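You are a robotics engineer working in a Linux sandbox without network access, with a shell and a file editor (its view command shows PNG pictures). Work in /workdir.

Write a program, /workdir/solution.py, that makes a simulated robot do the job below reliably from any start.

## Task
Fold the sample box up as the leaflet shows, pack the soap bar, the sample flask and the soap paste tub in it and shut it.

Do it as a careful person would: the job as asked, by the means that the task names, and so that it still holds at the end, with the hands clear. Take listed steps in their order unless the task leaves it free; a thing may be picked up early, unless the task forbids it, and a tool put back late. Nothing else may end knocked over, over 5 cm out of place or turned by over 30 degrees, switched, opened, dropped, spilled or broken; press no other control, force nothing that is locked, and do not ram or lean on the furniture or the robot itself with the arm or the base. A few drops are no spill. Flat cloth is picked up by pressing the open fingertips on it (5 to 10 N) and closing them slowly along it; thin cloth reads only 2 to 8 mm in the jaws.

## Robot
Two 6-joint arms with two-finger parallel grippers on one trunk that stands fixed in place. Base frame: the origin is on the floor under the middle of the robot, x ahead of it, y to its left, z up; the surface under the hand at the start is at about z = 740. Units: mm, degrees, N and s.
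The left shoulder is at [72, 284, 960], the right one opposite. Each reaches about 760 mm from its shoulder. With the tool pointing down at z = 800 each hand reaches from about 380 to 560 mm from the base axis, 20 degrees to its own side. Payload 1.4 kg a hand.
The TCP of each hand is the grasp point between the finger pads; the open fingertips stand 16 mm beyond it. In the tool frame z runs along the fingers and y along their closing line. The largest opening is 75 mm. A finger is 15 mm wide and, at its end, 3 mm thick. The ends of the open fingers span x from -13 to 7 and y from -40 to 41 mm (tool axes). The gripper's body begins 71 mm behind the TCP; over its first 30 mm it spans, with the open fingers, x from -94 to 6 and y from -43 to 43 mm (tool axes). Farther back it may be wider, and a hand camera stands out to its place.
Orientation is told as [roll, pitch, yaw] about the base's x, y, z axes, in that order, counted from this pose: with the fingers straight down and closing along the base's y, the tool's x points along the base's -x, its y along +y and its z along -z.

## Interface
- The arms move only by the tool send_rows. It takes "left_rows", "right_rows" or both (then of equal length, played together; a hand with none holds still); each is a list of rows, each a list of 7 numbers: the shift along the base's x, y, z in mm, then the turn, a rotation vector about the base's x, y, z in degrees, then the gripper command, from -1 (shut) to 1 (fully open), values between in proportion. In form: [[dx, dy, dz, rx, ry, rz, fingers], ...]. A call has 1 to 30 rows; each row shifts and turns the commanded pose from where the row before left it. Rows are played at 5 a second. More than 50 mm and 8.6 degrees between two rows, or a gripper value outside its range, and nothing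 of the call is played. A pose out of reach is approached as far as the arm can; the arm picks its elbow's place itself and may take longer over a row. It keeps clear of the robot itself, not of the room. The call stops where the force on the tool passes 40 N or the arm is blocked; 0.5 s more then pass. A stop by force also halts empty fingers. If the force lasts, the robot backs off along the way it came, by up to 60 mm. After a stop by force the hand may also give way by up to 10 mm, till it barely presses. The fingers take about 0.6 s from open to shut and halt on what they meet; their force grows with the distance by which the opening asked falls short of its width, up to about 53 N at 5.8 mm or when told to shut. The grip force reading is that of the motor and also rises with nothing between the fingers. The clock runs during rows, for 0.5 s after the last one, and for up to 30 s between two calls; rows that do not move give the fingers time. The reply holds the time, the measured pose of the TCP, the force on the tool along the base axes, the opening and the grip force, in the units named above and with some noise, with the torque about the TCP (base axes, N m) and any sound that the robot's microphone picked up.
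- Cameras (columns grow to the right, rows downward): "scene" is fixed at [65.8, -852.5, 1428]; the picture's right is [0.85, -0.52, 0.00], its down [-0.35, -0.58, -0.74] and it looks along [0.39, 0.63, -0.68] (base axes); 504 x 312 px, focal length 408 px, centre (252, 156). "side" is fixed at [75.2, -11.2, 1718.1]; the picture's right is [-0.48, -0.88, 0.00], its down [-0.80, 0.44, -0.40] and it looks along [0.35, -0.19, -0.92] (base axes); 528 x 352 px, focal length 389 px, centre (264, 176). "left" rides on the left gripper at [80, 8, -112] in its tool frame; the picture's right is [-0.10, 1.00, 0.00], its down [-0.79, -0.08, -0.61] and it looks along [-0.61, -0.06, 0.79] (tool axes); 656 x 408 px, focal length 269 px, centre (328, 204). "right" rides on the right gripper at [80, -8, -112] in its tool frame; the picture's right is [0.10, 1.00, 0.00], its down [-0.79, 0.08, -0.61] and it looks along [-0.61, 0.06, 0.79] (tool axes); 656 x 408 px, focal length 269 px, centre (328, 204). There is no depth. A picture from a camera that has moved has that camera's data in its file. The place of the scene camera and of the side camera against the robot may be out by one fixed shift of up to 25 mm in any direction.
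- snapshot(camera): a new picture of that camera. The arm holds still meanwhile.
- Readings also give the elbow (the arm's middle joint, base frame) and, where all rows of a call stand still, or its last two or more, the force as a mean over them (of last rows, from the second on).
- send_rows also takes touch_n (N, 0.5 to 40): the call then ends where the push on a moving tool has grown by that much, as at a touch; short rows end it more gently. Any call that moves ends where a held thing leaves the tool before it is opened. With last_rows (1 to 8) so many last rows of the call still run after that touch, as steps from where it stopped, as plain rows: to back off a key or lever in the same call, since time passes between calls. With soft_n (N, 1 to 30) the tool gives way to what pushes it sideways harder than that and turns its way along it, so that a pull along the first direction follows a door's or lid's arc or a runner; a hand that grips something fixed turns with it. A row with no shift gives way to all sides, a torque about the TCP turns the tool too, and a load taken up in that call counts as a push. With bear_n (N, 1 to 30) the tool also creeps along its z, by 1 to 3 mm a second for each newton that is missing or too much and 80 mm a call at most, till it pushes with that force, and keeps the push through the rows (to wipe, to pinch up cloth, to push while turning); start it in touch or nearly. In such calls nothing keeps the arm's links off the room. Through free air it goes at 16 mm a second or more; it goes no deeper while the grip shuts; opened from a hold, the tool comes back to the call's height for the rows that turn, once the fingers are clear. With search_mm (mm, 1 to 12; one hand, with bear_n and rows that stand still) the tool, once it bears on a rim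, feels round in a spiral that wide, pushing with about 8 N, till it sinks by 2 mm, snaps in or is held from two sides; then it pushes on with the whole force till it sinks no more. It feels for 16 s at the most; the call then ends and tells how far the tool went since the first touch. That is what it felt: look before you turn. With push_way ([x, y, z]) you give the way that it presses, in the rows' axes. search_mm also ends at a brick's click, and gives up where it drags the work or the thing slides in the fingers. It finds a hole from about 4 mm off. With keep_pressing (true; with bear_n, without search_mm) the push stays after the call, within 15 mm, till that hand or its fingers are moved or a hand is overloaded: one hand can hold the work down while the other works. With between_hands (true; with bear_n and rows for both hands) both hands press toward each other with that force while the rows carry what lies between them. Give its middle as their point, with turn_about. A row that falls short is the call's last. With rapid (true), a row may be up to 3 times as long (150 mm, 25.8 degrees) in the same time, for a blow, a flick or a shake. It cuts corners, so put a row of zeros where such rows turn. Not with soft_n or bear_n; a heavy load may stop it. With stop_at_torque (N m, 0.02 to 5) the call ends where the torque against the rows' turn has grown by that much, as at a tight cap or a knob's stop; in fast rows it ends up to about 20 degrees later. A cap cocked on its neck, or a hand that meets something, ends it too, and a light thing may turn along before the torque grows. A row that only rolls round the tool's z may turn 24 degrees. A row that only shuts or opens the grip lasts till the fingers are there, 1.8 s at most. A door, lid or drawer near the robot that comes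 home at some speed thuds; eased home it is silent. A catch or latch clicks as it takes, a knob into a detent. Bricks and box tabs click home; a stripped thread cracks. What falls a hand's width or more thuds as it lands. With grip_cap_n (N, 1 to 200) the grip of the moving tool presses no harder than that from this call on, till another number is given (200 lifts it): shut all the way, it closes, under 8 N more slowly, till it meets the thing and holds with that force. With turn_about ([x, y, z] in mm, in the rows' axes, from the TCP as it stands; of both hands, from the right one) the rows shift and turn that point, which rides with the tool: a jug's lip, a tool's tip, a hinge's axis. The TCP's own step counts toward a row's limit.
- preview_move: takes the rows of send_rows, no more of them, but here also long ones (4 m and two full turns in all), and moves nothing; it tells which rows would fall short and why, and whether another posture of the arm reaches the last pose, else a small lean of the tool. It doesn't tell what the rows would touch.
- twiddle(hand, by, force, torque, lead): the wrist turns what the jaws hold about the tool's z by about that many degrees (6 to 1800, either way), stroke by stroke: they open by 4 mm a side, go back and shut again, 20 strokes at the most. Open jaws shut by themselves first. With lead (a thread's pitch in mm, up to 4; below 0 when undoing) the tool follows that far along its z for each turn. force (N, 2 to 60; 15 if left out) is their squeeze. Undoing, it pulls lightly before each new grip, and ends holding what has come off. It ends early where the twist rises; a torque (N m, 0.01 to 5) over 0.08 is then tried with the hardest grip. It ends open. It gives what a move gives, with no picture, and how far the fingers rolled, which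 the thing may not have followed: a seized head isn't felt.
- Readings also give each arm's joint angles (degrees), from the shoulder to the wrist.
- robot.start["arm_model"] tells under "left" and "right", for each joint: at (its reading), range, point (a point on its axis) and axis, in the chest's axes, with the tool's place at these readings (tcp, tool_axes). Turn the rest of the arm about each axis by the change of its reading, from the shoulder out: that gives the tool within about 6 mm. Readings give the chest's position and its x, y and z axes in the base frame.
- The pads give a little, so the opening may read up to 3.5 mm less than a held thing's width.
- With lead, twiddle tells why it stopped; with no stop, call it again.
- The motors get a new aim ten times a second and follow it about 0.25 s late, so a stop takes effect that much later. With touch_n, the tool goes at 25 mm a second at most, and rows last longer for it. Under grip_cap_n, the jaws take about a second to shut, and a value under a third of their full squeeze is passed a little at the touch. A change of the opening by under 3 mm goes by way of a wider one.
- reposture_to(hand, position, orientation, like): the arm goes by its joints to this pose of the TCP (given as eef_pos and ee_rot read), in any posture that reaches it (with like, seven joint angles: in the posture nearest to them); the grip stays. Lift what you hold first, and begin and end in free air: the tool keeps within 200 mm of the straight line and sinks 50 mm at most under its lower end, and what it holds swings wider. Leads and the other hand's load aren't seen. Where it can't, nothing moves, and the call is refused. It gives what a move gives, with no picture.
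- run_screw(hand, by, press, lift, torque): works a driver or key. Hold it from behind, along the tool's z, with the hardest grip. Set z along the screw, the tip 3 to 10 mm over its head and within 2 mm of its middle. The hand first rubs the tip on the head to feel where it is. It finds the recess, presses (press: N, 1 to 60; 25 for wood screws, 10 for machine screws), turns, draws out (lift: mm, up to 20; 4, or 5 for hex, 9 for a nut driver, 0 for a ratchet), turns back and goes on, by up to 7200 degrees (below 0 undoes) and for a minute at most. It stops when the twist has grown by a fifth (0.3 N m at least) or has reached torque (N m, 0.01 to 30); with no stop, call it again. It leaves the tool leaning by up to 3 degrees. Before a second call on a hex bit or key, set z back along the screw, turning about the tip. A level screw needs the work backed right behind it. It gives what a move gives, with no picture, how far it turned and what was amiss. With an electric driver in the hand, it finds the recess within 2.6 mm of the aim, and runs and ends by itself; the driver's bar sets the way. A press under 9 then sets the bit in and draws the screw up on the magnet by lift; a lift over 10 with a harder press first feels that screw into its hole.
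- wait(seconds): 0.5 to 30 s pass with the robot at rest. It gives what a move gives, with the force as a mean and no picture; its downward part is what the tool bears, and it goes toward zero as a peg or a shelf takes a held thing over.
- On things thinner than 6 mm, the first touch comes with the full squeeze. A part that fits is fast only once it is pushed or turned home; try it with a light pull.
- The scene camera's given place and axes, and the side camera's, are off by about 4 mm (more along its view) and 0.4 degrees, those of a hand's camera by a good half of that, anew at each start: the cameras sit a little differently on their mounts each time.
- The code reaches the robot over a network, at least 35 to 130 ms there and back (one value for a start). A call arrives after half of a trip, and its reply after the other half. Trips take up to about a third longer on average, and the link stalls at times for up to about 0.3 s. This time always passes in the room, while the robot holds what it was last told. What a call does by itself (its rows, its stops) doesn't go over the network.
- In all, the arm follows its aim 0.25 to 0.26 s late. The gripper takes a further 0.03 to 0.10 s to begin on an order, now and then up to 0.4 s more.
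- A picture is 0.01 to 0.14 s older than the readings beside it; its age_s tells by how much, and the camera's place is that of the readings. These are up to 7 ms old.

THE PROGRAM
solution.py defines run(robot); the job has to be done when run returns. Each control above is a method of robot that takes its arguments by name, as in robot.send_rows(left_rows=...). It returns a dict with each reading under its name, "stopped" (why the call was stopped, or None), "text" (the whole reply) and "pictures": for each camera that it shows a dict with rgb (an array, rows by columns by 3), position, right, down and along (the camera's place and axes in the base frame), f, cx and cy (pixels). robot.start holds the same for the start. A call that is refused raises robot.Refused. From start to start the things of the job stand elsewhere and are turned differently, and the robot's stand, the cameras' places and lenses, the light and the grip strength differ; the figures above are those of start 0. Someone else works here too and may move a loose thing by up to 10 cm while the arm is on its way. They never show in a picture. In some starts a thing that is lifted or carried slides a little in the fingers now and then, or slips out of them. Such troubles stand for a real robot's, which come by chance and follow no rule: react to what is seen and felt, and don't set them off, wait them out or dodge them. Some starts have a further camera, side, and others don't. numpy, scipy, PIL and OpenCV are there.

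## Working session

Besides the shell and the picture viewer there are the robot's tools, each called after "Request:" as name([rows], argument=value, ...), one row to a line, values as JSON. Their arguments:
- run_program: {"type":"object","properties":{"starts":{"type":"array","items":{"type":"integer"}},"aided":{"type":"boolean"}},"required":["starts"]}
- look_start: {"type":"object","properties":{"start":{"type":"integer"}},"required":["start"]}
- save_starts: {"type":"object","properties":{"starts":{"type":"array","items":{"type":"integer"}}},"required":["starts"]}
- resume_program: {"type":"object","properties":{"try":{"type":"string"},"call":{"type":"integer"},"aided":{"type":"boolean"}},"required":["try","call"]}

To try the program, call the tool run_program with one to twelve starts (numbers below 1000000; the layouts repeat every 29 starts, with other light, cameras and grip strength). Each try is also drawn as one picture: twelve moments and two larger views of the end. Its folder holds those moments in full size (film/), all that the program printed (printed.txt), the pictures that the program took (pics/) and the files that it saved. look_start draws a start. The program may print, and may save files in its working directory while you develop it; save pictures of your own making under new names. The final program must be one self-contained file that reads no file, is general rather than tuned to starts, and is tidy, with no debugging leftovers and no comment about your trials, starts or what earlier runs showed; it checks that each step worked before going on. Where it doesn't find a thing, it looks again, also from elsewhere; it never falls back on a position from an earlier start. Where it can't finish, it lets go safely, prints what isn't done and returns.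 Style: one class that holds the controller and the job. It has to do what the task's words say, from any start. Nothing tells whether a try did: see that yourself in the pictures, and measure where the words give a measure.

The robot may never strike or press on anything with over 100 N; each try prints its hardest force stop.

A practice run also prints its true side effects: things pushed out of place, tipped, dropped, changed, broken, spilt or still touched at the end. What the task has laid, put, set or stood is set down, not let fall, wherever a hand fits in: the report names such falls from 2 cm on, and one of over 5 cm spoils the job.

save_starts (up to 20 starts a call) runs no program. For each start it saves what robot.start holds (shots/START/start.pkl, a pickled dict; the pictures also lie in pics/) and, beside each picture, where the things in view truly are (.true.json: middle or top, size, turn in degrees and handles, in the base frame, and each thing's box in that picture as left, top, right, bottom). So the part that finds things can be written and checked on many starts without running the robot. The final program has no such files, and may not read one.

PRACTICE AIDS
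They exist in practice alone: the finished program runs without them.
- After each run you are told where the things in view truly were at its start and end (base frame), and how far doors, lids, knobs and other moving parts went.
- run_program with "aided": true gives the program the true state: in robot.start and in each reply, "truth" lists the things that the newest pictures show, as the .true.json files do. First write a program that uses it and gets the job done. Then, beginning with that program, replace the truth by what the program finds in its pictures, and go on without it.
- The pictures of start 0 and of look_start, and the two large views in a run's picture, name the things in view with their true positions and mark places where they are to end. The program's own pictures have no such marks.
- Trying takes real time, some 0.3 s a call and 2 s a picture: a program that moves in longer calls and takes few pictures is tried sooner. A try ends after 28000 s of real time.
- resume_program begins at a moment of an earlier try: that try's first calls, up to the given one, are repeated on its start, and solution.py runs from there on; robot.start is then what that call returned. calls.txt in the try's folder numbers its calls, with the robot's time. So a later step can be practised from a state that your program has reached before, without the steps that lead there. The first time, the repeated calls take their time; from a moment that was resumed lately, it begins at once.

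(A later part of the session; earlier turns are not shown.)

```bash
cd /workdir; cat src/40_fold.py src/45_front.py; echo -------; cat dev/front_across.txt; echo ------; cat dev/devtail.py; echo -----; cat dev/h1.py dev/h2.py dev/h3.py dev/h4.py; cat dev/build.py dev/k
```

```text
    # ---- folding

    def place_of(self, way, key):
        return self.box @ way.base @ key @ way.grip

    def go(self, way, *keys, push=FREE, at=0, **options):
        """Moves along keys of a stroke; the push acts so far along the last key's y."""
        return self.move(way.hand, *(self.place_of(way, key) for key in keys), at=at * np.sign(way.grip[1, 1]),
                         push=(self.box @ way.base)[:3, :3] @ push, **options)

    def follow(self, way, keys, **options):
        """Plays keys of a stroke, one a row."""
        rows = [(self.joints(way.hand, self.place_of(way, key)), width, np.r_[(self.box @ way.base)[:3, :3] @ push, 0])
                for key, width, push in keys]
        return self.play({way.hand: rows}, **options)

    def reached(self, way):
        """The key of a stroke at which the hand truly is."""
        return inverse(self.box @ way.base) @ self.tip(way.hand) @ inverse(way.grip)

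    def come_to(self, way, key, width):
        self.travel(way.hand, self.joints(way.hand, self.place_of(way, key)), width)

    def press(self, way, key, force, at=0):
        """Sets the fingertips down gently at a key and presses there."""
        self.go(way, shift(0, 0, 6) @ key, speed=30)
        self.settle(way.hand, 3.5, 2)
        self.go(way, key, push=-3 * EZ, speed=5)
        self.go(way, key, push=-force * EZ, at=at)

    def hold_down(self, hold):
        self.come_to(hold, shift(0, 0, 25), 0)
        self.press(hold, np.eye(4), HOLD)

    def let_up(self, hold):
        self.go(hold)
        self.go(hold, shift(0, 0, 25), speed=40)
        self.travel(hold.hand, REST)

    def along(self, name):
        """Bases along the part of a crease where its panel has the full width, with their costs."""
        places = np.linspace(-1, 1, 5) * (24 if "wing" in name or name in FRONT else 50)
        return shift(0, 15 * ("wing" in name), 0) @ self.crease(name) @ shift(places, 0, 0), (places / 100) ** 2

    def flat_spots(self, name):
        """Places where a finger can hold the blank down while a panel is folded, the nearest the cheapest."""
        x, y = grid((-55, 0, 55), (-105, -45, 0, 45, 105, 160, 205, 250))
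        spots = np.c_[x, y, np.full(len(x), CARD)]
        spots = spots[(y > -80) | (self.angles["front wall"] < 5) & ("front" not in name)]
        away = np.linalg.norm(spots - self.crease(name)[:3, 3], axis=1)
        return np.c_[spots, (away / 200) ** 2]

    def lift_stroke(self, name, tilt, least=0):
        length = SPANS.get(name, PANELS[name][4])
        keys = [(lift_pose(-3, length, 25), length + 14, FREE), (lift_pose(-3, length), length + 14, -PRESS * EZ),
                (lift_pose(45, length - 4), length + 4, -PRESS * EZ)]
        keys += [(turn(EX, part) @ pinch_pose(length, least), least, -4 * EZ) for part in (0, tilt)]
        return make_stroke(*self.along(name), jaw_grips(range(-30, 31, 10)), keys, FRONT[:3] if name in FRONT else (name,))

    def lift(self, name, way):
        """Grips a flat panel between its edge and its crease and tilts it up; tells whether it came along."""
        length = SPANS.get(name, PANELS[name][4])
        if name in SPANS:
            self.come_to(way, lift_pose(0, 75, 60), 75)
            self.go(way, lift_pose(0, 75, 20))
        else:
            self.come_to(way, lift_pose(-3, length, 25), length + 14)
        self.press(way, lift_pose(-3, length, 1), 10, at=-12)
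        self.grip(way.hand, length + 2, grip_cap_n=200)
        self.go(way, lift_pose(-2, length, 1), push=-PRESS * EZ, at=-12)
        self.grip(way.hand, length - 13, grip_cap_n=19)
        width = self.reading[way.hand + "_width"]
        if width > length - 10:
            self.go(way, *(lift_pose(part, width, -1) for part in np.linspace(0, 45, 4)), push=-PRESS * EZ, at=-width / 2, speed=30)
            self.note(self.robot.wait(seconds=20))
            width = self.reading[way.hand + "_width"]
        self.grip(way.hand, width + 7, grip_cap_n=200)
        self.go(way, *(lift_pose(part, width + 7, 1) for part in (30, 15, 0)), push=-6 * EZ, at=-width / 2, speed=30)
        return width > length - 10

    def pinch_up(self, name, way, tilt, least=0):
        """Shuts the jaws on a panel that stands ajar, which sets it upright, and bends it over."""
        length = SPANS.get(name, PANELS[name][4])
        keys = [(pinch_pose(length, width), max(0, least - 2), -5 * EZ) for width in np.linspace(length - 8, least, 15)]
        self.grip(way.hand, keys[0][1], grip_cap_n=18)
        for i in range(0, 15, 5):
            if not self.follow(way, keys[i:i + 5], grip_cap_n=35):
                return False
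        for chunk in np.array_split(np.linspace(0, tilt, 8), 2):
            self.go(way, *(turn(EX, chunk) @ keys[-1][0]), push=-4 * EZ, speed=30)
        self.note(self.robot.wait(seconds=20))
        self.go(way, *(turn(EX, np.linspace(tilt, 0, 5)) @ keys[-1][0]), push=-2 * EZ, speed=40)
        self.go(way, shift(0, -least, 0) @ keys[-1][0], width=30 + 2 * least, grip_cap_n=200)
        self.go(way, shift(0, -least, 35 + 2 * least) @ keys[-1][0])
        return True

    @staticmethod
    def ear_pose(name, angle, height=0):
        """Jaws astride an ear at an angle, from the foot of its crease."""
        return turn(EZ, np.prod(np.sign(PANELS[name][1])) * angle) @ shift(36, 0, 22 + height)

    def ear_stroke(self, name, start, end):
        across, along = np.sign(PANELS[name][1])
        leans = np.array([3, 12, 22])
        bases = shift(91.5 * across, 78.2 * along, CARD / 2) @ turn(EY, across * leans) @ turn(EZ, 90 * along)
        keys = [(self.ear_pose(name, start, 40), 36, FREE)] + [(self.ear_pose(name, a), 30, FREE) for a in np.linspace(start, end, 5)]
        return make_stroke(bases, (leans / 18) ** 2, jaw_grips(), keys, (name, PANELS[name][0]))

    def twist_ear(self, name, way, start, end, seconds):
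        """Pinches an ear and turns it about its crease; tells whether it stayed in the jaws."""
        self.come_to(way, self.ear_pose(name, start, 40), 36)
        self.go(way, self.ear_pose(name, start), speed=40)
        self.settle(way.hand, 2.5)
        self.grip(way.hand, 0, grip_cap_n=25)
        self.go(way, push=-5 * EZ)
        for chunk in np.array_split(np.linspace(start, end, 24), 3):
            self.go(way, *(self.ear_pose(name, a) for a in chunk), speed=35, push=-5 * EZ)
        self.note(self.robot.wait(seconds=seconds))
        held = self.reading[way.hand + "_width"] > 1.2
        back = max(start, 0.6 * end)
        self.go(way, *(self.ear_pose(name, a) for a in np.linspace(end, back, 6)), speed=40, push=-5 * EZ)
        self.go(way)
        self.grip(way.hand, 30, grip_cap_n=200)
        self.go(way, self.ear_pose(name, back, 40))
        return held

    def pinch_grips(self, name, places, depth=20):
        """Jaws astride a raised panel."""
        grips, costs = jaw_grips()
        edge = self.crease(name) @ turn(EX, self.angles[name] - 90) @ shift(places, 0, PANELS[name][4] - depth)
        return (edge[:, None] @ grips).reshape(-1, 4, 4), np.tile(costs, len(places))

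    def carry_stroke(self, name, box, target):
        step = gap(box, target)
        keys = [(shift(0, 0, 30), 30, FREE)] + [(inverse(box) @ nudge(box, part * step), 30, FREE) for part in (0, 0.5, 1)]
        return make_stroke([np.eye(4)], [0], self.pinch_grips(name, (-45, 0, 45)), keys, tuple(PANELS))

    def carry_box(self, way, target):
        end = inverse(self.box) @ target
        self.come_to(way, shift(0, 0, 30), 30)
        self.go(way, np.eye(4), speed=40)
        self.grip(way.hand, 0, grip_cap_n=30)
        self.go(way, shift(0, 0, 2) @ end, speed=50)
        self.settle(way.hand, 3)
        self.grip(way.hand, 30, grip_cap_n=200)
        self.go(way, shift(0, 0, 35) @ end)
        self.box = target
    @staticmethod
    def roll_key(part):
        """A key with the inner fingertip on the inner wall, part of the way over the ears."""
        wall, roll, inward, down = (np.interp(part, (0, 0.4, 0.7, 1), values) for values in
                                    ((45, 70, 80, 85), (60, 75, 100, 140), (0, 2, 1, 0), (0, 2, 4.5, 8)))
        _, y, z = carry(turn(EX, wall) @ shift(0, 56, 0) @ turn(EX, roll), (0, 32, -1.4))
        return shift(0, y + 2 + 22, z), 44, (0, -inward, -down)

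    def roll_stroke(self):
        keys = [self.roll_key(0), self.roll_key(0.7), (shift(0, -3.4, 15), 30, -PRESS * EZ), (shift(0, -3.4, 75), 30, FREE)]
        return make_stroke(*self.along("front wall"), jaw_grips(range(-30, 31, 10)), keys, FRONT)

    def roll_front(self, way):
        self.come_to(way, shift(0, 10, 10) @ self.roll_key(0)[0], 44)
        self.go(way, self.roll_key(0)[0])
        self.settle(way.hand, 2)
        for chunk in np.array_split(np.linspace(0, 1, 30), 6):
            self.follow(way, [self.roll_key(part) for part in chunk])
        self.follow(way, [(shift(0, -3.4, height), 0, -8 * EZ) for height in (32, 30, 28, 26, 24, 22)], grip_cap_n=30)
        self.grip(way.hand, 0)
        self.look(way.hand)
        self.mark("rolled")
        self.grip(way.hand, 0, grip_cap_n=200)
        self.go(way, self.reached(way))
        self.grip(way.hand, 14)
        self.grip(way.hand, 22)
        self.grip(way.hand, 30)
        self.look(way.hand)

-------
    @staticmethod
    def raise_key(angle):
        """A key with the outer pad pushing the front wall to an angle."""
        _, y, z = carry(turn(EX, angle), (0, 56, 0))
        return shift(0, y + 2 - 33, max(3, z - 10)), 66, -np.interp(angle, (18, 35, 90), (0, 4, 4)) * EY

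    @staticmethod
    def roll_key(height):
        """A key with the jaws across the inner wall, whose edge they draw down with them."""
        width = np.interp(height, (3, 15, 25, 39), (26, 38, 44, 47))
        return shift(0, 3 - width / 2, height), 0, (0, np.interp(height, (3, 46), (0, -3.5)), -np.interp(height, (40, 46), (10, 0)))

    def roll_stroke(self):
        keys = [(shift(0, 33, 70), 66, FREE), self.raise_key(18), self.raise_key(88), (shift(0, -3.4, 3), 26, -PRESS * EZ)]
        return make_stroke(*self.along("front wall"), jaw_grips(range(-30, 31, 10)), keys, FRONT)

    def roll_front(self, way):
        self.come_to(way, shift(0, 33, 70), 66)
        self.go(way, shift(0, 30, 5), speed=40)
        self.settle(way.hand, 2)
        for chunk in np.array_split(np.arange(16, 89, 3), 3):
            self.follow(way, [self.raise_key(angle) for angle in chunk])
        self.look(way.hand)
        self.follow(way, [(self.roll_key(46)[0], 50, -3.5 * EY)] * 2)
        self.grip(way.hand, 0, grip_cap_n=9)
        for chunk in np.array_split(np.arange(46, 2, -1.5), 6):
            self.follow(way, [self.roll_key(height) for height in chunk])
        self.look(way.hand)
        self.go(way, shift(0, -3.4, 4), push=-5 * EZ, speed=10, grip_cap_n=30)
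        self.grip(way.hand, 0, grip_cap_n=200)
        self.look(way.hand)
        self.mark("rolled")
        self.go(way, self.reached(way))
        self.grip(way.hand, 14)
        self.grip(way.hand, 22)
        self.grip(way.hand, 30)
        self.look(way.hand)

------

import pickle, time, os, sys
DRY=globals().get('DRY')
np.set_printoptions(precision=1, suppress=True, linewidth=200)
SH={'inner wall':'iw','wall top':'wt','front wall':'fw','back wall':'bw','lid':'lid','lid flap':'flap','left side':'Ls','right side':'Rs','left front ear':'Lfe','right front ear':'Rfe','left back ear':'Lbe','right back ear':'Rbe','left lid wing':'Lw','right lid wing':'Rw'}
class Link:
    def __init__(s, robot, owner): s.r=robot; s.o=owner; s.start=robot.start; s.Refused=robot.Refused
    def __getattr__(s, name):
        def call(**k):
            try: r=getattr(s.r,name)(**k)
            except s.Refused as e: s.o.p('!! refused',name,str(e)[:150]);raise
            s.o.calls+=1
            if 'truth' in r:
                s.o.seen=r['truth']
                for t in r['truth']: s.o.T[t['name'].replace('sample box ','')]=t
            if r.get('stopped') or 'out of reach' in r['text']: s.o.p(s.o.calls,'stop',(r['stopped'] or '')[8:62],*[l[:150] for l in r['text'].split('\n') if 'reach' in l],*['w%.1f g%.0f'%(r[h+'_width'],r[h+'_gripper_force']) for h in HANDS],s.o.truth())
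            return r
        return call
class Dev(BoxPacker):
    def __init__(s, robot, state=None):
        s.calls=0; s.T={}; s.seen=robot.start.get('truth',[])
        for t in s.seen: s.T[t['name'].replace('sample box ','')]=t
        if state: s.__dict__.update(pickle.loads(state)); s.robot=Link(robot,s)
        else: super().__init__(Link(robot,s))
        s.log=open('log.txt','w')
    def p(s,*a): print(*a,file=s.log,flush=True)
    def mark(s,name):
        pickle.dump({k:v for k,v in s.__dict__.items() if k not in('robot','log','fit')},open(f'state_{name}.pkl','wb'))
        s.p('MARK',name,'call',s.calls)
    def truth(s):
        o=[]
        for t in s.seen:
            n=t['name'].replace('sample box ','')
            if n in SH and (abs(t['now'])>0.5 or (SH[n]+'=')[:3] in getattr(s,'told',{})): o.append('%s=%.0f'%(SH[n],t['now']+1e-3))
            if t['name']=='sample box': o.append('box(%d %d %d y%d t%d)'%(*t['centre'],t['yaw'],t['tilt']))
        new=[x for x in sorted(o) if s.__dict__.setdefault('told',{}).get(x[:3])!=x];s.told.update({x[:3]:x for x in new})
        return ' '.join(new)
    def true_place(s):
        b=s.T['sample box'];return np.array([*b['centre'][:2],b['yaw']])
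    def play(s,tracks,**k):
        for h,t in tracks.items():
            m=min(leeway(q) for q,*_ in t)
            if m<2: s.p('!! leeway',h,round(m),min((q for q,*_ in t),key=leeway))
            assert m>-5
        q0={h:s.read_joints(h) for h in tracks}
        try: return super().play(tracks,**k)
        finally:
            with open('moves.pk','ab') as f:
                for h in tracks: a=s.arms[h];pickle.dump((h,sys._getframe(1).f_code.co_name,q0[h],s.read_joints(h),joints_for(h,a.sent@shift(0,0,TIP)),a.way,a.push,a.aim-s.true_joints(h),len(tracks[h])),f)
            r=s.reading;B=inverse(s.box) if s.box is not None else np.eye(4)
            extra=[l for l in r['text'].split('\n') if not l.startswith(('left_','right_','chest','clock','left joints','right joints')) and 'mean' not in l and 'stops so far' not in l]
            s.p(s.calls,r['clock'],*['%s aim%s e%s F%s w%.1f g%.0f'%(h[0].upper(),(B@s.aim(h))[:3,3].round().astype(int),gap(B@s.aim(h),B@s.tip(h))[:3],(B[:3,:3]@r[h+'_ft_force']).round().astype(int),r[h+'_width'],r[h+'_gripper_force']) for h in tracks],*extra,s.truth())
    def look(s,camera):
        v=super().look(camera)
        pickle.dump(dict({k:x for k,x in v.items() if k!='image'},T=s.T,seen=s.seen,box=s.box,arms=s.arms,reading={k:x for k,x in s.reading.items() if k!='pictures'}),open('v%03d_%s.pkl'%(s.calls,camera),'wb'))
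        s.p(s.calls,'look',camera,s.truth())
        return v
    def find_mount(s,*a):
        if not DRY: super().find_mount(*a)
    def fit_blank(s,view,guess,reach):
        if DRY: return guess,0,0
        t=time.process_time();o=super().fit_blank(view,guess,reach);s.p('  fit_blank seen',o[2],gap(guess,o[0]),'%.1fs'%(time.process_time()-t));return o
    def calibrate(s):
        super().calibrate();s.p('  calib',s.places[s.place],'rms %.2f'%s.fit.fun.std(),*[s.arms[h].error[:6] for h in HANDS])
def tool(p,yaw,pitch=0,roll=0): return frame(turn(EZ,yaw)@turn(EY,pitch)@turn(EX,roll)@DOWN,p)
HOME={'left':tool([290,330,960],0),'right':tool([290,-380,960],0)}
def calib(c):
    c.places=[c.true_place()];c.place=0;c.box=on_table(*c.places[0])
    [c.travel(h,REST) for h in HANDS]
    for h in HANDS:
        first=True
        for (u,v,z),dy,pi,ro in (((0,40,170),0,10,0),((0,40,120),50,5,0),((0,40,120),-50,5,0),((30,-60,70),0,-10,20),((20,100,90),0,-10,-20)):
            p=carry(c.box,(u,v,z));az=np.degrees(np.arctan2(p[1]-300*SIGN[h],p[0]-60))
            while leeway(joints_for(h,tool(p,az+dy,pi,ro)))<8 and pi>-40: pi-=5
            c.travel(h,c.joints(h,tool(p,az+dy,pi,ro)))
            view=c.look(h)
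            if first: c.find_mount(h,[view,c.robot.start['pictures'][h]]);c.p('mount',c.arms[h].mount[:3,3])
            c.sight_blank(h,view,54 if first else 18);first=False
        c.travel(h,REST)
    c.mark('cal')

def ori(z,x):
    z=unit(z);x=unit(np.array(x,float)-z*(z@x));return np.c_[x,np.cross(z,x),z]
def lean(az,tilt): return turn(EZ,az)[:3,:3]@np.array([np.sin(np.radians(tilt)),0,-np.cos(np.radians(tilt))])
def azv(az): return turn(EZ,az)[:3,0]
def ang(c,n): return c.T[{v:k for k,v in SH.items()}[n]]['now']
def retruth(c):
    if not hasattr(c,'off'): c.off=c.box@inverse(on_table(*c.true_place()))
    c.box=c.off@on_table(*c.true_place())

def trueroom(c):
    for n in ('soap bar','sample flask','soap paste tub'):
        if n in c.T:
            t=c.T[n];c.items[n]=SimpleNamespace(pose=getattr(c,'off',np.eye(4))@shift(*t['centre'])@turn(EZ,t['yaw']),size=np.array(t['size']))
def show(c,w):
    for x in (w,getattr(w,'hold',None)):
        if x: R=(x.base@x.grip);c.p('  way',x.hand,'cost %.2f'%x.cost,'base',x.base[:3,3],'z',R[:3,2],'x',R[:3,0])
def setroom(c,tb):
    P=c.table=on_table(*tb)
    c.room=furniture(P,10)
def trueangles(c):
    for n in PANELS:
        if n in c.T: c.angles[n]=c.T[n]['now']
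def upd(c,cam='scene'):
    if cam: c.look(cam)
    if not DRY: retruth(c);trueangles(c)
    trueroom(c)
def mv(c,tg):
    w=min(filter(None,[c.plan(c.carry_stroke(n,c.box,tg),c.box) for n in ('left side','right side')]),key=lambda w:w.cost)
    c.carry_box(w,tg);upd(c,w.hand);c.p('=moved',gap(tg,c.box));c.travel(w.hand,REST);upd(c)
def ready(c,s,spots=None,limit=3):
    w=c.plan(s,c.box,spots)
    if not w or w.cost>limit+.5:
        for i,b in enumerate(c.box_places()):
            w=c.plan(s,b,spots)
            if w and w.cost<limit+i/100: break
        c.p('=to',i,gap(np.eye(4),inverse(c.table)@b)[[0,1,5]]);mv(c,b);w=c.plan(s,c.box,spots)
    show(c,w)
    if spots is not None: c.hold_down(w.hold)
    return w
def done(c,w):
    upd(c,w.hand);c.travel(w.hand,REST)
    if hasattr(w,'hold'): c.let_up(w.hold)
    upd(c)
-----
def run(robot):
    c=Dev(robot,STATE);upd(c)
    for n in ('left side','right side'):
        w=ready(c,c.lift_stroke(n,52),None,9);ok=c.lift(n,w);c.p('=lift',ok);c.pinch_up(n,w,52,20);done(c,w)
    c.mark('sides')
def run(robot):
    c=Dev(robot,STATE);upd(c)
    for n,c.down in (('left front ear',4),('right front ear',7),('right back ear',10),('left back ear',7)):
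        start=0
        for i in range(3):
            for end in (125,105,85,65,50):
                w=c.plan(c.ear_stroke(n,start,end),c.box)
                if w: break
            if not w or end<start+25: end=125;w=ready(c,c.ear_stroke(n,start,end),None,5)
            show(c,w);c.p('=',n,start,end)
            c.twist_ear(n,w,start,end,10);done(c,w)
            if DRY: c.angles[n]=.58*end
            start=c.angles[n]
            if end==125: break
    c.mark('ears')
def run(robot):
    c=Dev(robot,STATE);upd(c)
    if c.angles['front wall']<10:
        n='front wall';w=ready(c,c.lift_stroke(n,0,14),None,3);c.lift(n,w);c.go(w,lift_pose(0,62,70));done(c,w);c.mark('raised')
    c.w=ready(c,c.roll_stroke(),c.flat_spots('front wall'),5);c.roll_front(c.w)
    c.mark('front')
def run(robot):
    c=Dev(robot,STATE);upd(c)
    n='inner wall';w=ready(c,c.lift_stroke(n,55),None,2);c.lift(n,w)
    for i in range(3):
        if c.pinch_up(n,w,55): break
        c.go(w,shift(0,0,30)@c.reached(w),width=52,grip_cap_n=200);upd(c,w.hand)
        c.go(w,lift_pose(0,52,30));c.go(w,lift_pose(0,52,1),push=-5*EZ)
    done(c,w);c.mark('hooked')
import sys,glob,base64,zlib,pickle
src=''.join(open(f).read() for f in sorted(glob.glob('/workdir/src/[0-8]*.py')))
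if len(sys.argv)>1:
    src+=open('/workdir/dev/devtail.py').read()
    st=None
    if len(sys.argv)>2:
        d=pickle.load(open(f'/workdir/runs/{sys.argv[2]}/state_{sys.argv[3]}.pkl','rb'));d['reading'].pop('pictures',None)
        print('resume call',d['calls']);st=base64.b64encode(zlib.compress(pickle.dumps(d)))
    src+='\nimport base64,zlib\nSTATE=%s\n'%('zlib.decompress(base64.b64decode(%r))'%st if st else None)
    src+=open(f'/workdir/dev/{sys.argv[1]}.py').read()
else: src+=open('/workdir/src/90_run.py').read()
open('/workdir/solution.py','w').write(src)
compile(src,'solution.py','exec')
#!/bin/bash
d=$(ls -dt /workdir/runs/* | head -1); if [ $# = 0 ] && [ "$d" = "$(cat /workdir/tmp/lastk 2>/dev/null)" ]; then echo "no new run"; exit; fi; echo $d > /workdir/tmp/lastk
/workdir/dev/l "$@" | grep -E "[a-z]=|^=|stop|MARK|!!|click|thud|sound" | sed -E 's/ (bw|lid|flap|Lw|Rw|fw|wt|iw)=-?[01]\b//g'
```

```bash
cd /workdir; cat src/03_vision.py src/20_calib.py; cat dev/dry.py dev/lib.py
```

```text
def greenness(image):
    shade = np.log(image + 4)
    return shade[..., 1] - (shade[..., 0] + shade[..., 2]) / 2


def is_mat(image):
    red, green, blue = np.moveaxis(image, -1, 0)
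    return (greenness(image) > 0.115) & (green > 1.04 * red) & (green > blue) & (green > 35)


def is_card(image):
    return (np.abs(greenness(image)) < 0.08) & (image.min(-1) > 95) & (image.max(-1) < 1.5 * image.min(-1))


def plan_view(views, test):
    """Map of the table's plane, in cells round the robot, of how often the views pass a colour test there."""
    cells = np.moveaxis(np.mgrid[-MAP:MAP + 1, -MAP:MAP + 1], 0, -1) * CELL
    points = np.dstack([cells, np.full(cells.shape[:2], TABLE)])
    return np.sum([sample(test(cv2.GaussianBlur(view["image"], (0, 0), 1)).astype(np.float32),
                          project(view, view["pose"], points), 0) for view in views], 0)


def stencil(corners, yaw):
    """Signed distance (mm, above zero inside) from a turned polygon, in the cells of a plan view."""
    reach = int(np.linalg.norm(corners, axis=1).max() / CELL) + 8
    mask = np.zeros((2 * reach + 1,) * 2, np.uint8)
    spots = (corners @ turn(EZ, yaw)[:2, :2].T / CELL + reach)[:, ::-1]
    cv2.fillPoly(mask, [np.int32(spots * 16)], 1, shift=4)
    return (cv2.distanceTransform(mask, cv2.DIST_L2, 3) - cv2.distanceTransform(1 - mask, cv2.DIST_L2, 3)) * CELL


def best_place(score, yaws):
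    """The place (x, y, yaw) where a score map, made for each yaw, is highest."""
    peaks = [(cv2.minMaxLoc(score(yaw)), yaw) for yaw in yaws]
    (_, _, _, (column, line)), yaw = max(peaks, key=lambda peak: peak[0][1])
    return np.array([(line - MAP) * CELL, (column - MAP) * CELL, yaw], float)


def correlate(plan, kernel):
    return cv2.filter2D(plan.astype(np.float32), -1, kernel.astype(np.float32), borderType=cv2.BORDER_CONSTANT)


def find_table(views):
    """Place of the mat, given as that of the leaflet which stands on it."""
    mat = np.minimum(plan_view(views, is_mat), 1)

    def score(yaw):
        depth = stencil(MAT, yaw)
        return correlate(mat, (depth > 0) * (1 + np.clip(1.2 - depth / 30, 0, 1)))

    return best_place(score, best_place(score, range(-120, 121, 4))[2] + np.arange(-3, 3.1))


def find_blank(views, table):
    """Rough place of the flat blank."""
    mat, card = plan_view(views, is_mat), plan_view(views, is_card)
    half = OUTLINE[~np.isnan(OUTLINE[:, 0])]
    x, y = grid(*[np.arange(-MAP, MAP + 1) * CELL] * 2)
    free = block_distance(np.c_[x, y, x * 0 + TABLE], (table, (-460, -400, -1), (-180, 400, 1))).reshape(mat.shape) < 0

    def score(yaw):
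        depth = stencil(np.r_[half, half[::-1] * (-1, 1)], yaw)
        rim = np.clip(1.2 - np.abs(depth) / 30, 0, 1)
        return free * (correlate(mat, np.where(depth > 0, -1, rim)) + correlate(card, np.where(depth > 0, 0.1 + rim, -rim) / 2))

    return best_place(score, best_place(score, range(-180, 180, 6))[2] + np.arange(-4, 4.1))


    # ---- the cameras

    def look(self, camera):
        """A new picture, with the camera's pose as well as it is known."""
        view = dict(self.robot.snapshot(camera=camera)["pictures"][camera])
        if camera in HANDS:
            view["pose"] = self.tip(camera) @ self.arms[camera].mount
        else:
            view["pose"] = frame(np.c_[view["right"], view["down"], view["along"]], view["position"])
        image = view["rgb"].astype(np.float32)
        if camera not in self.whites and self.box is not None:
            x, y = grid(range(-80, 81, 10), range(-120, 121, 10))
            colours = sample(image, project(view, view["pose"], carry(self.box, np.c_[x, y, 0 * x])), 0)
            self.whites[camera] = np.median(colours[colours[:, 0] >= np.percentile(colours[:, 0], 70)], 0)
        white = self.whites.get(camera, np.median(image[image.min(2) >= np.percentile(image.min(2), 80)], 0))
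        view["image"] = image * (170 / np.maximum(white, 60))
        return view

    def find_mount(self, hand, views):
        """Finds how a camera sits on its hand from the silhouettes of the open fingers."""
        shade = np.log(np.max([view["rgb"].max(2) for view in views], 0).astype(np.float32) + 5)
        ends = [(a * (1, side, 1), b * (1, side, 1), side) for side in (1, -1) for a, b in zip(FINGER, FINGER[1:])]
        points = np.array([a + (b - a) * t - TIP * EZ for a, b, _ in ends for t in np.linspace(0.2, 0.8, 6)])
        ways = np.repeat([unit(b - a) * side for a, b, side in ends], 6, 0)
        mount = self.arms[hand].mount

        def pixels(step, where=points):
            return project(views[0], nudge(mount, step), where)

        normals = unit(pixels(np.zeros(6), points + ways) - pixels(np.zeros(6)))[:, ::-1] * (-1, 1)
        trials = np.c_[np.mgrid[-8:9, -7:8, -8:9].reshape(3, -1).T, np.zeros((17 * 15 * 17, 3))]
        spots = project(views[0], mount, points - trials[:, None, :3])
        contrast = sample(shade, spots + 2 * normals, 0) - sample(shade, spots - 2 * normals, 0)
        step = trials[np.clip(contrast, -0.4, 0.4).sum(1).argmax()]
        across = np.arange(-3, 3.1, 0.5)
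        for _ in range(3):
            values = np.exp(sample(shade, pixels(step)[:, None] + across[:, None] * normals[:, None], 0))
            rise = np.clip(np.diff(values), 1e-3, None) ** 2
            found = pixels(step) + normals * (rise @ (across[1:] - 0.25) / rise.sum(1))[:, None]
            trust = np.clip((values[:, -1] / values[:, 0] - 1.2) * 2, 0, 1)
            step = least_squares(lambda s: np.r_[trust * ((pixels(s) - found) * normals).sum(1), s / (3, 3, 3, .1, .1, .1)],
                                 step, loss="soft_l1", f_scale=0.5).x
        self.arms[hand].mount = nudge(mount, step)

    @staticmethod
    def card_edges(view):
        """Pixels where pale card borders on the green mat, with normals toward the mat."""
        image = cv2.GaussianBlur(view["image"], (0, 0), 0.7)
        red = image[..., 0]
        slope = np.dstack([cv2.Sobel(red, -1, 1, 0), cv2.Sobel(red, -1, 0, 1)]) / 8
        steep = np.linalg.norm(slope, axis=2)
        rows, columns = np.nonzero(steep > 4)
        pixels, normals = np.c_[columns, rows][:32000].astype(float), -unit(slope[rows, columns])[:32000]
        before, here, after = sample(steep, pixels + np.array([-1, 0, 1])[:, None, None] * normals)
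        inner, outer = sample(image, pixels + np.array([-3.5, 4.5])[:, None, None] * normals)
        keep = ((here >= before) & (here > after) & (inner[:, 0] > 1.35 * outer[:, 0]) & (inner.max(1) < 1.3 * inner.min(1))
                & (outer[:, 1] * inner[:, 0] > 1.17 * outer[:, 0] * inner[:, 1])
                & (outer[:, 1] * inner[:, 2] > 1.05 * outer[:, 2] * inner[:, 1]))
        peak = 0.5 * (before - after)[keep] / (before - 2 * here + after)[keep]
        return pixels[keep] + peak[:, None] * normals[keep], normals[keep]

    def fit_blank(self, view, guess, reach):
        """A camera's pose against the flat blank, searched within a reach (mm) of the guess.

        Gives the pose, its information matrix and the length of the outline that was seen.
        """
        pixels, normals = self.card_edges(view)
        if len(pixels) < 60:
            return guess, np.zeros((6, 6)), 0
        pixels, normals = pixels[::len(pixels) // 900 + 1], normals[::len(pixels) // 900 + 1]
        points, outward = outline_points(1.5)
        tree = cKDTree(np.c_[points[:, :2], 25 * outward[:, :2]])

        def laid(camera):
            spots = unproject(view, camera, pixels, CARD)[:, :2]
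            along = unproject(view, camera, pixels + normals[:, ::-1] * (1, -1), CARD)[:, :2] - spots
            return spots, unit(along)[:, ::-1] * (1, -1)

        def refine(camera, gates):
            for gate in gates:
                spots, ways = laid(camera)
                nearest = tree.query(np.c_[spots, 25 * ways])[1]
                close = ((np.linalg.norm(spots - points[nearest, :2], axis=1) < gate)
                         & ((ways * outward[nearest, :2]).sum(1) > 0.9))
                if close.sum() < 30:
                    return camera, np.zeros((6, 6)), 0
                edge, out = points[nearest[close]], outward[nearest[close]]
                edge[:, 2] -= 0.8 * CARD * (((camera[:3, 3] - edge) * out).sum(1) > 0)
                across = unit(project(view, camera, edge + np.cross(EZ, out)) - project(view, camera, edge))[:, ::-1] * (1, -1)

                def misfit(step):
                    moved = nudge(camera, step)
                    return np.r_[((project(view, moved, edge) - pixels[close]) * across).sum(1),
                                 gap(guess, moved) * gate / (60, 60, 60, 15, 15, 15)]

                result = least_squares(misfit, np.zeros(6), loss="cauchy", f_scale=gate / 3, max_nfev=8)
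                camera = nudge(camera, result.x)
            seen = 6 * len(np.unique(nearest[close][np.abs(result.fun[:-6]) < 1] // 4))
            return camera, result.jac[:-6].T @ result.jac[:-6] * 300 / close.sum(), seen

        spots, ways = (part[::4] for part in laid(guess))
        centre = np.r_[np.median(spots, 0), 0]
        offsets = np.mgrid[-reach:reach + 1:6, -reach:reach + 1:6].reshape(2, -1).T
        starts = []
        for yaw in np.arange(-(reach // 18), reach // 18 + 1) * 3:
            spin = shift(*centre) @ turn(EZ, yaw) @ shift(*-centre)
            trial = spots @ spin[:2, :2].T + spin[:2, 3] + offsets[:, None]
            facing = np.broadcast_to(25 * ways @ spin[:2, :2].T, trial.shape)
            cost = np.minimum(tree.query(np.dstack([trial, facing]), distance_upper_bound=16)[0], 16).mean(1)
            starts.append((cost.min(), shift(*offsets[cost.argmin()], 0) @ spin @ guess))
        starts = [guess] + [pose for _, pose in sorted(starts, key=lambda start: start[0])[:3]]
        return max((refine(pose, (22, 14, 9, 5, 3, 2)) for pose in starts), key=lambda fit: fit[2])

    def sight_blank(self, hand, view, reach):
        """Adds a hand camera's sight of the flat blank to the calibration."""
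        arm, q = self.arms[hand], self.read_joints(hand)
        camera, information, seen = self.fit_blank(view, inverse(self.box) @ self.tip(hand) @ arm.mount, reach)
        if seen < 250:
            return False
        spread = np.linalg.inv(information + 1e-6 * np.eye(6)) + np.diag([0.7, 0.7, 0.7, 0.15, 0.15, 0.15]) ** 2
        self.sightings.append(SimpleNamespace(
            hand=hand, q=q, terms=self.error_terms(hand, q, arm.play), camera=camera, place=self.place,
            read=forward(hand, q)[:3, 3],
            weight=np.linalg.cholesky(np.linalg.inv(spread)).T))
        self.calibrate()
        return True

    def calibrate(self):
        """Fits both arms' errors (joints, then stand) and the blank's places to all sightings."""
        usual = np.r_[np.zeros(6), 0.1, 0.1, 0.5, 0.5, 0.2, 0.13, 0.04, 0.04, 0.12, 0.08, np.zeros(6)]
        scatter = np.r_[0.6, 1.5, 1.5, 3, 2, 2, 0.1, 0.15, 0.3, 0.3, np.full(6, 0.05), 15, 15, 10, 0.5, 0.7, 0.5]
        middle = np.array([350.0, 0, 800])

        def stand(error):
            return nudge(shift(*middle), error[16:]) @ shift(*-middle)

        def misfit(x):
            errors, places = dict(zip(HANDS, x[:44].reshape(2, 22))), x[44:].reshape(-1, 3)
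            parts = [(errors[hand] - usual) / scatter for hand in HANDS]
            for s in self.sightings:
                tip = stand(errors[s.hand]) @ forward(s.hand, s.q + s.terms @ errors[s.hand][:16])
                camera = inverse(on_table(*places[s.place])) @ tip @ self.arms[s.hand].mount
                parts += [s.weight @ gap(s.camera, camera), (tip[:3, 3] - s.read) / 15]
            return np.concatenate([*parts, (x[44:] - np.ravel(self.places)) / 100])

        start = np.concatenate([self.arms[hand].error for hand in HANDS] + list(self.places))
        self.fit = least_squares(misfit, start, loss="soft_l1", f_scale=2, max_nfev=10, x_scale="jac")
        x = self.fit.x
        for hand, error in zip(HANDS, x[:44].reshape(2, 22)):
            arm, before = self.arms[hand], self.true_joints(hand)
            arm.error, arm.stand = error, stand(error)
            arm.aim = arm.aim + self.true_joints(hand) - before
        self.places = list(x[44:].reshape(-1, 3))
        self.box = on_table(*self.places[self.place])

    def survey(self):
        """Finds the table and the blank, and calibrates both arms and the fixed camera on the blank."""
        self.room = furniture(on_table(*find_table([self.look("scene")])), 35)
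        for hand in HANDS:
            self.travel(hand, REST, 75)
        scene = self.look("scene")
        self.table = on_table(*find_table([scene]))
        self.room = furniture(self.table, 35)
        rough = find_blank([scene], self.table)
        self.places, self.place, self.box = [rough], 0, on_table(*rough)
        views = []
        for hand in HANDS:
            ways = self.ways_for(hand, view_stroke((0, -10, 0), (220, 280)), self.box)
            ways, used = [way for way in ways if way.cost < ways[0].cost + 1.6], []
            way = max(ways, key=lambda way: way.grip[2, 3] - 40 * way.cost)
            for _ in range(6):
                self.travel(hand, way.q[0])
                view = self.look(hand)
                if not used:
                    self.find_mount(hand, [view, self.robot.start["pictures"][hand]])
                if self.sight_blank(hand, view, 18 if any(s.hand == hand for s in self.sightings) else 54):
                    views.append(view)
                used.append(way.q[0])
                way = max(ways, key=lambda way: np.linalg.norm((way.q - used) * (1, 1, 1, 1, 1.5, 0.7), axis=1).min())
            self.travel(hand, REST)
        for view, sighting in zip(views, self.sightings):
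            view["pose"] = self.box @ sighting.camera
        self.scene_shift = shift(*(self.places[0] - rough)[:2], 0)
        scene["pose"] = self.scene_shift @ scene["pose"]
        self.table = on_table(*find_table(views + [scene]))
        self.room = furniture(self.table, 10)

# kinematic stub: python3 dev/dry.py [start]  (runs solution.py in tmp/dry)
import sys,os,pickle,copy,numpy as np,time,traceback
from scipy.spatial.transform import Rotation as Ro
k=int(sys.argv[1]) if len(sys.argv)>1 else 4
os.makedirs('/workdir/tmp/dry',exist_ok=True);os.chdir('/workdir/tmp/dry')
G={'DRY':True};exec(compile(open('/workdir/solution.py').read(),'/workdir/solution.py','exec'),G)
class R:
    Refused=RuntimeError
    def __init__(s):
        s.start=pickle.load(open(f'/workdir/shots/{k}/start.pkl','rb'));s.start['truth']=list(pickle.load(open('/workdir/dev/true.pkl','rb'))[k][3].values())
        s.r=dict(s.start,stopped=None,text='')
        if G.get('STATE'):
            st=pickle.loads(G['STATE']);s.r.update(st['reading']);s.r['truth']=list(st['T'].values())
            for h,a in st['arms'].items(): s.r[h+'_eef_pos']=a.sent[:3,3];s.r[h+'_ee_rot']=Ro.from_matrix((a.sent@G['DOWN'])[:3,:3]).as_euler('xyz',degrees=True)
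    def send_rows(s,**o):
        for h in('left','right'):
            for r in o.get(h+'_rows',[]):
                s.r[h+'_eef_pos']=np.add(s.r[h+'_eef_pos'],r[:3]);s.r[h+'_width']=(r[6]+1)*37.5
                s.r[h+'_ee_rot']=(Ro.from_rotvec(r[3:6],degrees=True)*Ro.from_euler('xyz',s.r[h+'_ee_rot'],degrees=True)).as_euler('xyz',degrees=True)
        return dict(s.r)
    def snapshot(s,**o): return dict(s.r)
    wait=snapshot
t=time.time()
try: G['run'](R());print('dry ok %.0fs'%(time.time()-t))
except Exception: print(''.join(traceback.format_exc().splitlines(True)[-9:]));open('/workdir/solution.py','w').write('syntax error')
import sys,pickle,glob,time,os;sys.path.insert(0,'/workdir/dev')
exec(compile(''.join(open(f).read() for f in sorted(glob.glob('/workdir/src/[0-8]*.py'))),'src','exec'))
open('/workdir/src','r') if 0 else None
from mont import mont
np.set_printoptions(precision=1, suppress=True, linewidth=200)
TR=pickle.load(open('/workdir/dev/true.pkl','rb'))
def startviews(k):
    st=pickle.load(open(f'/workdir/shots/{k}/start.pkl','rb'))
    return st,{n:dict(v,image=v['rgb'].astype(np.float32),pose=frame(np.c_[v["right"],v["down"],v["along"]],v["position"])) for n,v in st['pictures'].items()}
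exec(open('/workdir/dev/devtail.py').read())
TB=pickle.load(open('/workdir/dev/tables.pkl','rb'))
def offline(k):
    st=pickle.load(open(f'/workdir/shots/{k}/start.pkl','rb'))
    c=BoxPacker(SimpleNamespace(start=st));c.T=dict(TR[k][3]);c.T.pop('box folding leaflet',0);trueroom(c);setroom(c,TB[k]);c.box=on_table(*TR[k][:3])
    for a in c.arms.values(): a.aim=REST
    return c
```

```bash
cd /workdir; ls runs | tail -5; dev/k "" 055_start18 2>/dev/null | tail -40; cat dev/l
```

```text
052_start18
053_start18
054_start18
055_start18
056_start18
226 598.5 R aim[-12 -110 2] e[-3.3 1.6 -0.3] F[-2 -1 13] w58.9 g2 box(383 62 741 y27 t0) iw=88 wt=2
227 599.9 R aim[-12 -110 2] e[-4.7 1.9 -3.1] F[-2 -1 24] w58.9 g1 iw=87
228 605.5 R aim[-12 -110 2] e[-4.8 1.3 -3.2] F[-2 -1 24] w57.3 g16 box(383 62 742 y27 t0) iw=89
229 609.0 R aim[-12 -101 21] e[-4.8 3.2 -3.1] F[-2 -2 24] w53.2 g16 Lfe=77 Ls=79 Rfe=76 Rs=79 box(383 62 741 y27 t0) fw=46 iw=99 wt=6
231 630.5 R aim[-12 -101 21] e[-4.7 1.6 -0.9] F[-4 -3 25] w58.1 g0 Lfe=74 Rfe=72 Rs=78 box(383 62 742 y28 t0) fw=30 iw=95 wt=2
232 633.8 R aim[-12 -111 3] e[-3.3 -3. 0.] F[5 1 5] w59.5 g0 fw=18 iw=83
233 635.6 R aim[-12 -113 72] e[1.7 -0.1 -0.8] F[0 1 -2] w59.5 g0 fw=19
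MARK raised call 236
242 652.4 L aim[-55 105 3] e[1.7 -1.5 -1.9] F[-1 -2 16] w0.0 g38 box(383 62 741 y28 t0)
247 663.5 R aim[12 -93 28] e[-1.5 3.7 -2.7] F[0 -3 -2] w66.6 g2 Rfe=73 box(383 62 742 y28 t0) fw=39
248 665.7 R aim[12 -75 43] e[-1.5 0.6 0.2] F[-1 -4 -2] w66.6 g2 Lfe=79 Ls=76 Rfe=79 Rs=75 box(383 62 744 y28 t2) bw=2 fw=57
249 667.9 R aim[12 -52 48] e[-1.2 4.2 4.1] F[-7 -6 1] w66.6 g1 Lfe=88 Rfe=91 box(383 63 745 y28 t2) fw=85 iw=80
250 look right fw=86
251 669.1 R aim[12 -61 48] e[-1.2 4. -1.3] F[7 1 -1] w50.0 g1 Ls=77 Rfe=88 Rs=76 box(383 63 742 y28 t0) iw=79
252 670.1 R aim[12 -61 48] e[-0.9 4. -0.5] F[9 0 1] w47.1 g6 Lfe=89 Rfe=89 box(383 63 742 y28 t1) fw=87 iw=78
253 671.7 R aim[12 -61 42] e[-1.5 4.2 -3.3] F[1 0 11] w47.8 g12 Rs=77 box(383 63 741 y28 t0) iw=84
254 673.3 R aim[12 -62 35] e[-0.8 3.8 -2.9] F[0 -1 11] w47.4 g10 Ls=78 Rs=78 fw=88 iw=90
255 674.9 R aim[12 -62 27] e[-0.6 3.5 0.1] F[-1 -1 12] w47.4 g9 iw=94
256 676.5 R aim[12 -65 20] e[-0.6 5.1 1.8] F[0 1 13] w47.0 g6 Ls=79 Rs=79 iw=99
257 stop in row 5 (right hand): the held thing left the tool; t w0.0 g38 w43.4 g9 Lfe=90 Ls=83 Rfe=90 Rs=83 fw=89 iw=113 wt=5
260 682.0 L aim[-55 102 3] e[0.6 0.5 -2.3] F[-2 2 20] w0.0 g38 box(383 63 742 y28 t0) iw=114
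263 685.1 R aim[12 -78 6] e[-3.6 15.3 -4.7] F[6 5 2] w42.3 g27 Lfe=89 Rfe=89 iw=115 wt=4
264 686.5 R aim[12 -78 6] e[-3.6 15. -4.6] F[7 6 2] w41.6 g52 iw=118 wt=2
MARK rolled call 265
266 687.6 R aim[8 -63 2] e[-0.3 2.2 -0.6] F[1 0 4] w41.3 g51 Ls=84 Rs=84 iw=119
267 688.8 R aim[8 -63 2] e[-0.1 0.8 -0.2] F[-1 -1 1] w41.0 g49 fw=88
268 689.6 R aim[8 -63 2] e[-0.1 0.8 -0.2] F[0 -1 1] w40.9 g49 iw=120
MARK front call 270
#!/bin/bash
d=$(ls -dt /workdir/runs/* | head -1); [ -n "$2" ] && d=$(ls -d /workdir/runs/$2*); echo $d; awk -v m="$1" 'm==""||f{print} $0~"MARK "m" "{f=1}' $d/log.txt | sed "s/  */ /g;s/\[ /[/g;s/ \]/]/g" | cut -c1-170
```

```bash
cd /workdir; dev/k "" 053 | tail -24; dev/k "" 044 | tail -24; dev/k "" 054 | tail -22
```

```text
206 542.2 R aim[0 -162 5] e[-3.6 -2.8 0.2] F[4 2 3] w49.3 g0 iw=22
207 548.3 R aim[0 -162 5] e[-3.2 -3.2 5.4] F[0 0 9] w28.4 g15 Lfe=73 box(380 63 742 y28 t0) iw=29
208 549.9 R aim[0 -165 12] e[-3.7 0.7 11.] F[-4 1 10] w13.6 g30 box(380 64 742 y28 t0) iw=46 wt=3
209 551.5 R aim[0 -161 25] e[-2.9 10.3 9.6] F[-4 1 6] w4.5 g27 box(380 63 742 y28 t0) iw=68 wt=8
210 553.2 R aim[0 -137 35] e[-3.8 -1.9 0.9] F[-2 -1 1] w1.8 g31 box(380 64 742 y28 t0) iw=80 wt=9
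211 555.2 R aim[0 -124 33] e[-3.5 0.4 1.1] F[-7 -2 5] w1.8 g31 iw=105
212 557.6 R aim[0 -110 21] e[-1.8 0.7 0.2] F[-4 -3 5] w1.8 g30 Lfe=75 Rfe=75 box(380 64 741 y28 t0) iw=137
214 581.2 R aim[0 -137 35] e[-1.5 -4. 0.9] F[5 0 2] w1.8 g31 Lfe=74 Rfe=72 box(383 62 742 y27 t0) iw=91
215 582.5 R aim[0 -137 35] e[-2.4 -1.2 0.2] F[3 1 -1] w30.3 g0 iw=83
MARK hooked call 219
221 594.3 R aim[-12 -110 8] e[-5.5 1.4 -3.7] F[1 0 0] w70.9 g0 box(377 78 742 y28 t0) iw=66
226 600.2 R aim[-12 -110 2] e[-2.3 -2.4 -0.3] F[-2 1 13] w58.9 g1 box(379 73 742 y28 t0) iw=67
227 601.6 R aim[-12 -110 2] e[-3.6 -2.3 -3.1] F[-2 -2 24] w58.9 g1
228 603.2 R aim[-12 -110 2] e[-3.8 2.2 -3.2] F[1 0 24] w44.9 g1 box(380 72 742 y28 t0) iw=82 wt=2
230 608.3 R aim[-12 -107 3] e[-1.6 -5.7 -0.5] F[5 0 4] w51.7 g0 iw=83
231 611.8 R aim[-12 -107 3] e[-1.4 -5.9 -0.5] F[1 -1 4] w14.0 g1 Lfe=73 box(376 81 742 y28 t0) iw=88
232 613.4 R aim[-12 -117 9] e[-1.7 2.9 -5.5] F[6 2 1] w12.4 g1 box(375 81 742 y28 t0) iw=85
233 615.0 R aim[-12 -119 17] e[-10.7 0.2 -12.6] F[1 0 -2] w12.3 g0 box(375 79 742 y27 t0) iw=83
234 616.7 R aim[-12 -113 32] e[-12.4 0.3 -17.9] F[0 -1 -2] w12.3 g1 box(373 83 742 y27 t0)
236 620.4 R aim[-12 -86 45] e[-0.7 6.4 -14.8] F[-4 -3 1] w12.2 g1 box(364 115 741 y29 t0) iw=99
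238 643.4 R aim[-12 -113 32] e[-4.8 -6.1 -7.2] F[6 1 -1] w12.3 g0 box(372 88 742 y27 t0) iw=76
MARK raised call 241
259 667.5 R aim[-12 -78 10] e[-12.9 -5.4 -10.1] F[-1 -2 25] w2.0 g0
MARK front call 268
=to 4 [-290. 35. -12.]
358 728.4 R aim[-98 -45 30] e[0.6 1.6 0.2] F[0 -1 3] w2.5 g29
=moved [1.7 -1.9 0. 0. 0. -0.8]
367 742.9 L aim[55 45 3] e[-1.2 -0.3 -1.2] F[0 1 5] w0.0 g38 box(356 142 741 y32 t0)
368 744.5 L aim[55 45 3] e[-0.9 0.4 -3.9] F[1 -1 20] w0.0 g38
376 757.0 R aim[0 -142 18] e[0.1 -3.2 -0.7] F[0 -6 -1] w58.0 g3 iw=25 wt=2
377 758.4 R aim[0 -134 27] e[0.4 0.9 3.7] F[-1 -6 1] w57.9 g2 box(355 142 741 y32 t0) iw=42 wt=10
378 759.9 R aim[0 -123 33] e[0. 3.9 5.5] F[0 -4 0] w57.8 g2 Rs=75 iw=60 wt=12
379 761.3 R aim[0 -110 36] e[-0.7 3.1 6.9] F[-5 -6 1] w57.9 g1 fw=9 iw=65
380 762.7 R aim[0 -101 36] e[-1.4 11.9 2.3] F[-5 -6 2] w57.8 g2 fw=7 iw=106 wt=13
381 764.1 R aim[0 -93 34] e[-2.8 12.5 -1.9] F[-5 -6 3] w57.8 g2 Lfe=74 Rfe=74 fw=3 iw=128 wt=11
382 765.5 R aim[0 -86 29] e[-3.3 10. -6.] F[-5 -5 4] w57.4 g1 Lfe=79 Rfe=79 iw=146 wt=10
383 766.9 R aim[0 -80 23] e[-3.8 6.8 -5.4] F[-4 -3 6] w57.5 g0 Rfe=78 iw=155 wt=11
385 780.2 R aim[0 -117 35] e[-3.6 1.9 -3.1] F[7 1 -1] w57.8 g0 Lfe=72 Ls=73 Rfe=70 Rs=73 iw=93 wt=2
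MARK hooked call 392
235 643.2 R aim[-12 -119 17] e[-3.2 5.9 9.9] F[-5 1 4] w14.2 g21 Lfe=76 Ls=77 Rfe=75 Rs=76 box(384 61 741 y28 t0) fw=48 iw=48 wt=7
236 645.4 R aim[-12 -113 32] e[-3. 2.8 -1.6] F[-2 -1 0] w12.8 g10 Lfe=77 Ls=76 Rfe=77 Rs=75 fw=53 iw=47 wt=5
237 647.0 R aim[-12 -103 40] e[-2. 3.2 -2.5] F[-6 -3 3] w12.9 g12 Lfe=83 Rfe=83 box(384 62 741 y28 t0) fw=70 iw=48 wt=4
238 649.0 R aim[-12 -86 45] e[-1.5 3.1 -3.8] F[-6 -4 4] w12.8 g11 Lfe=100 Rfe=100 box(385 63 741 y28 t0) fw=93 wt=3
240 672.0 R aim[-12 -113 32] e[-3.9 -0.8 0.5] F[5 1 2] w12.6 g8 Lfe=79 Rfe=78 box(386 56 741 y27 t0) fw=57 iw=47
241 673.0 R aim[-12 -99 32] e[-0.1 2.8 1.4] F[-6 -1 0] w58.5 g0 Lfe=77 Rfe=77 box(386 56 742 y27 t0) fw=53 iw=67
MARK raised call 243
247 678.7 R aim[-12 -108 76] e[-0.4 1.4 0.8] F[-3 -1 1] w50.0 g0 Lfe=76 Rfe=75 fw=50 iw=89 wt=2
248 680.1 R aim[-12 -96 69] e[0.7 5.3 -2.2] F[1 0 2] w50.1 g0 Rfe=76 iw=83
249 681.5 R aim[-12 -87 60] e[-6.7 1.9 -10.] F[0 -1 1] w50.1 g0 Lfe=75 Rfe=75 box(385 59 741 y27 t0) fw=49 iw=84
250 683.0 R aim[-12 -82 50] e[-9.8 2.1 -15.5] F[-2 -1 2] w50.1 g0 Lfe=74 Rfe=72 box(379 70 741 y26 t0) fw=44 iw=83
254 687.3 R aim[-12 -82 28] e[-13.7 -0.2 -18.] F[0 -1 3] w36.9 g0 box(376 75 741 y26 t0) fw=45
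255 688.7 R aim[-12 -81 26] e[-13.2 0.9 -15.2] F[-3 -1 7] w26.1 g19 Lfe=78 Ls=75 Rfe=77 Rs=74 box(377 73 742 y27 t0) fw=56 iw=70
256 690.1 R aim[-12 -79 24] e[-13.4 0. -13.2] F[-2 -1 9] w26.1 g21 fw=57
257 691.3 R aim[-12 -78 23] e[-13.9 -0.8 -12.1] F[-2 -1 8] w26.0 g20 iw=69
259 693.5 R aim[-12 -78 10] e[-17.1 -1.2 -3.6] F[2 -1 28] w25.4 g22
260 694.3 R aim[-12 -78 10] e[-17.2 -1. -3.6] F[-1 -1 30] w24.4 g52 Rfe=78 iw=68
261 696.8 R aim[-29 -79 7] e[1.7 9.5 17.3] F[-1 0 13] w6.2 g27 Lfe=86 Rfe=86 fw=79 iw=20 wt=-2
262 698.6 R aim[-29 -79 7] e[0.2 9.1 13.6] F[-1 -1 10] w14.8 g21 Lfe=81 Ls=74 Rfe=81 box(372 78 742 y27 t0) fw=65 iw=43
263 699.5 R aim[-29 -79 7] e[-3.9 5.8 5.5] F[3 -1 3] w29.5 g1 Lfe=74 Rfe=73 box(369 81 742 y27 t0) fw=48 iw=58
265 701.6 R aim[-12 -82 87] e[1.6 -2.1 -2.4] F[0 0 -1] w29.4 g0
MARK front call 268
```

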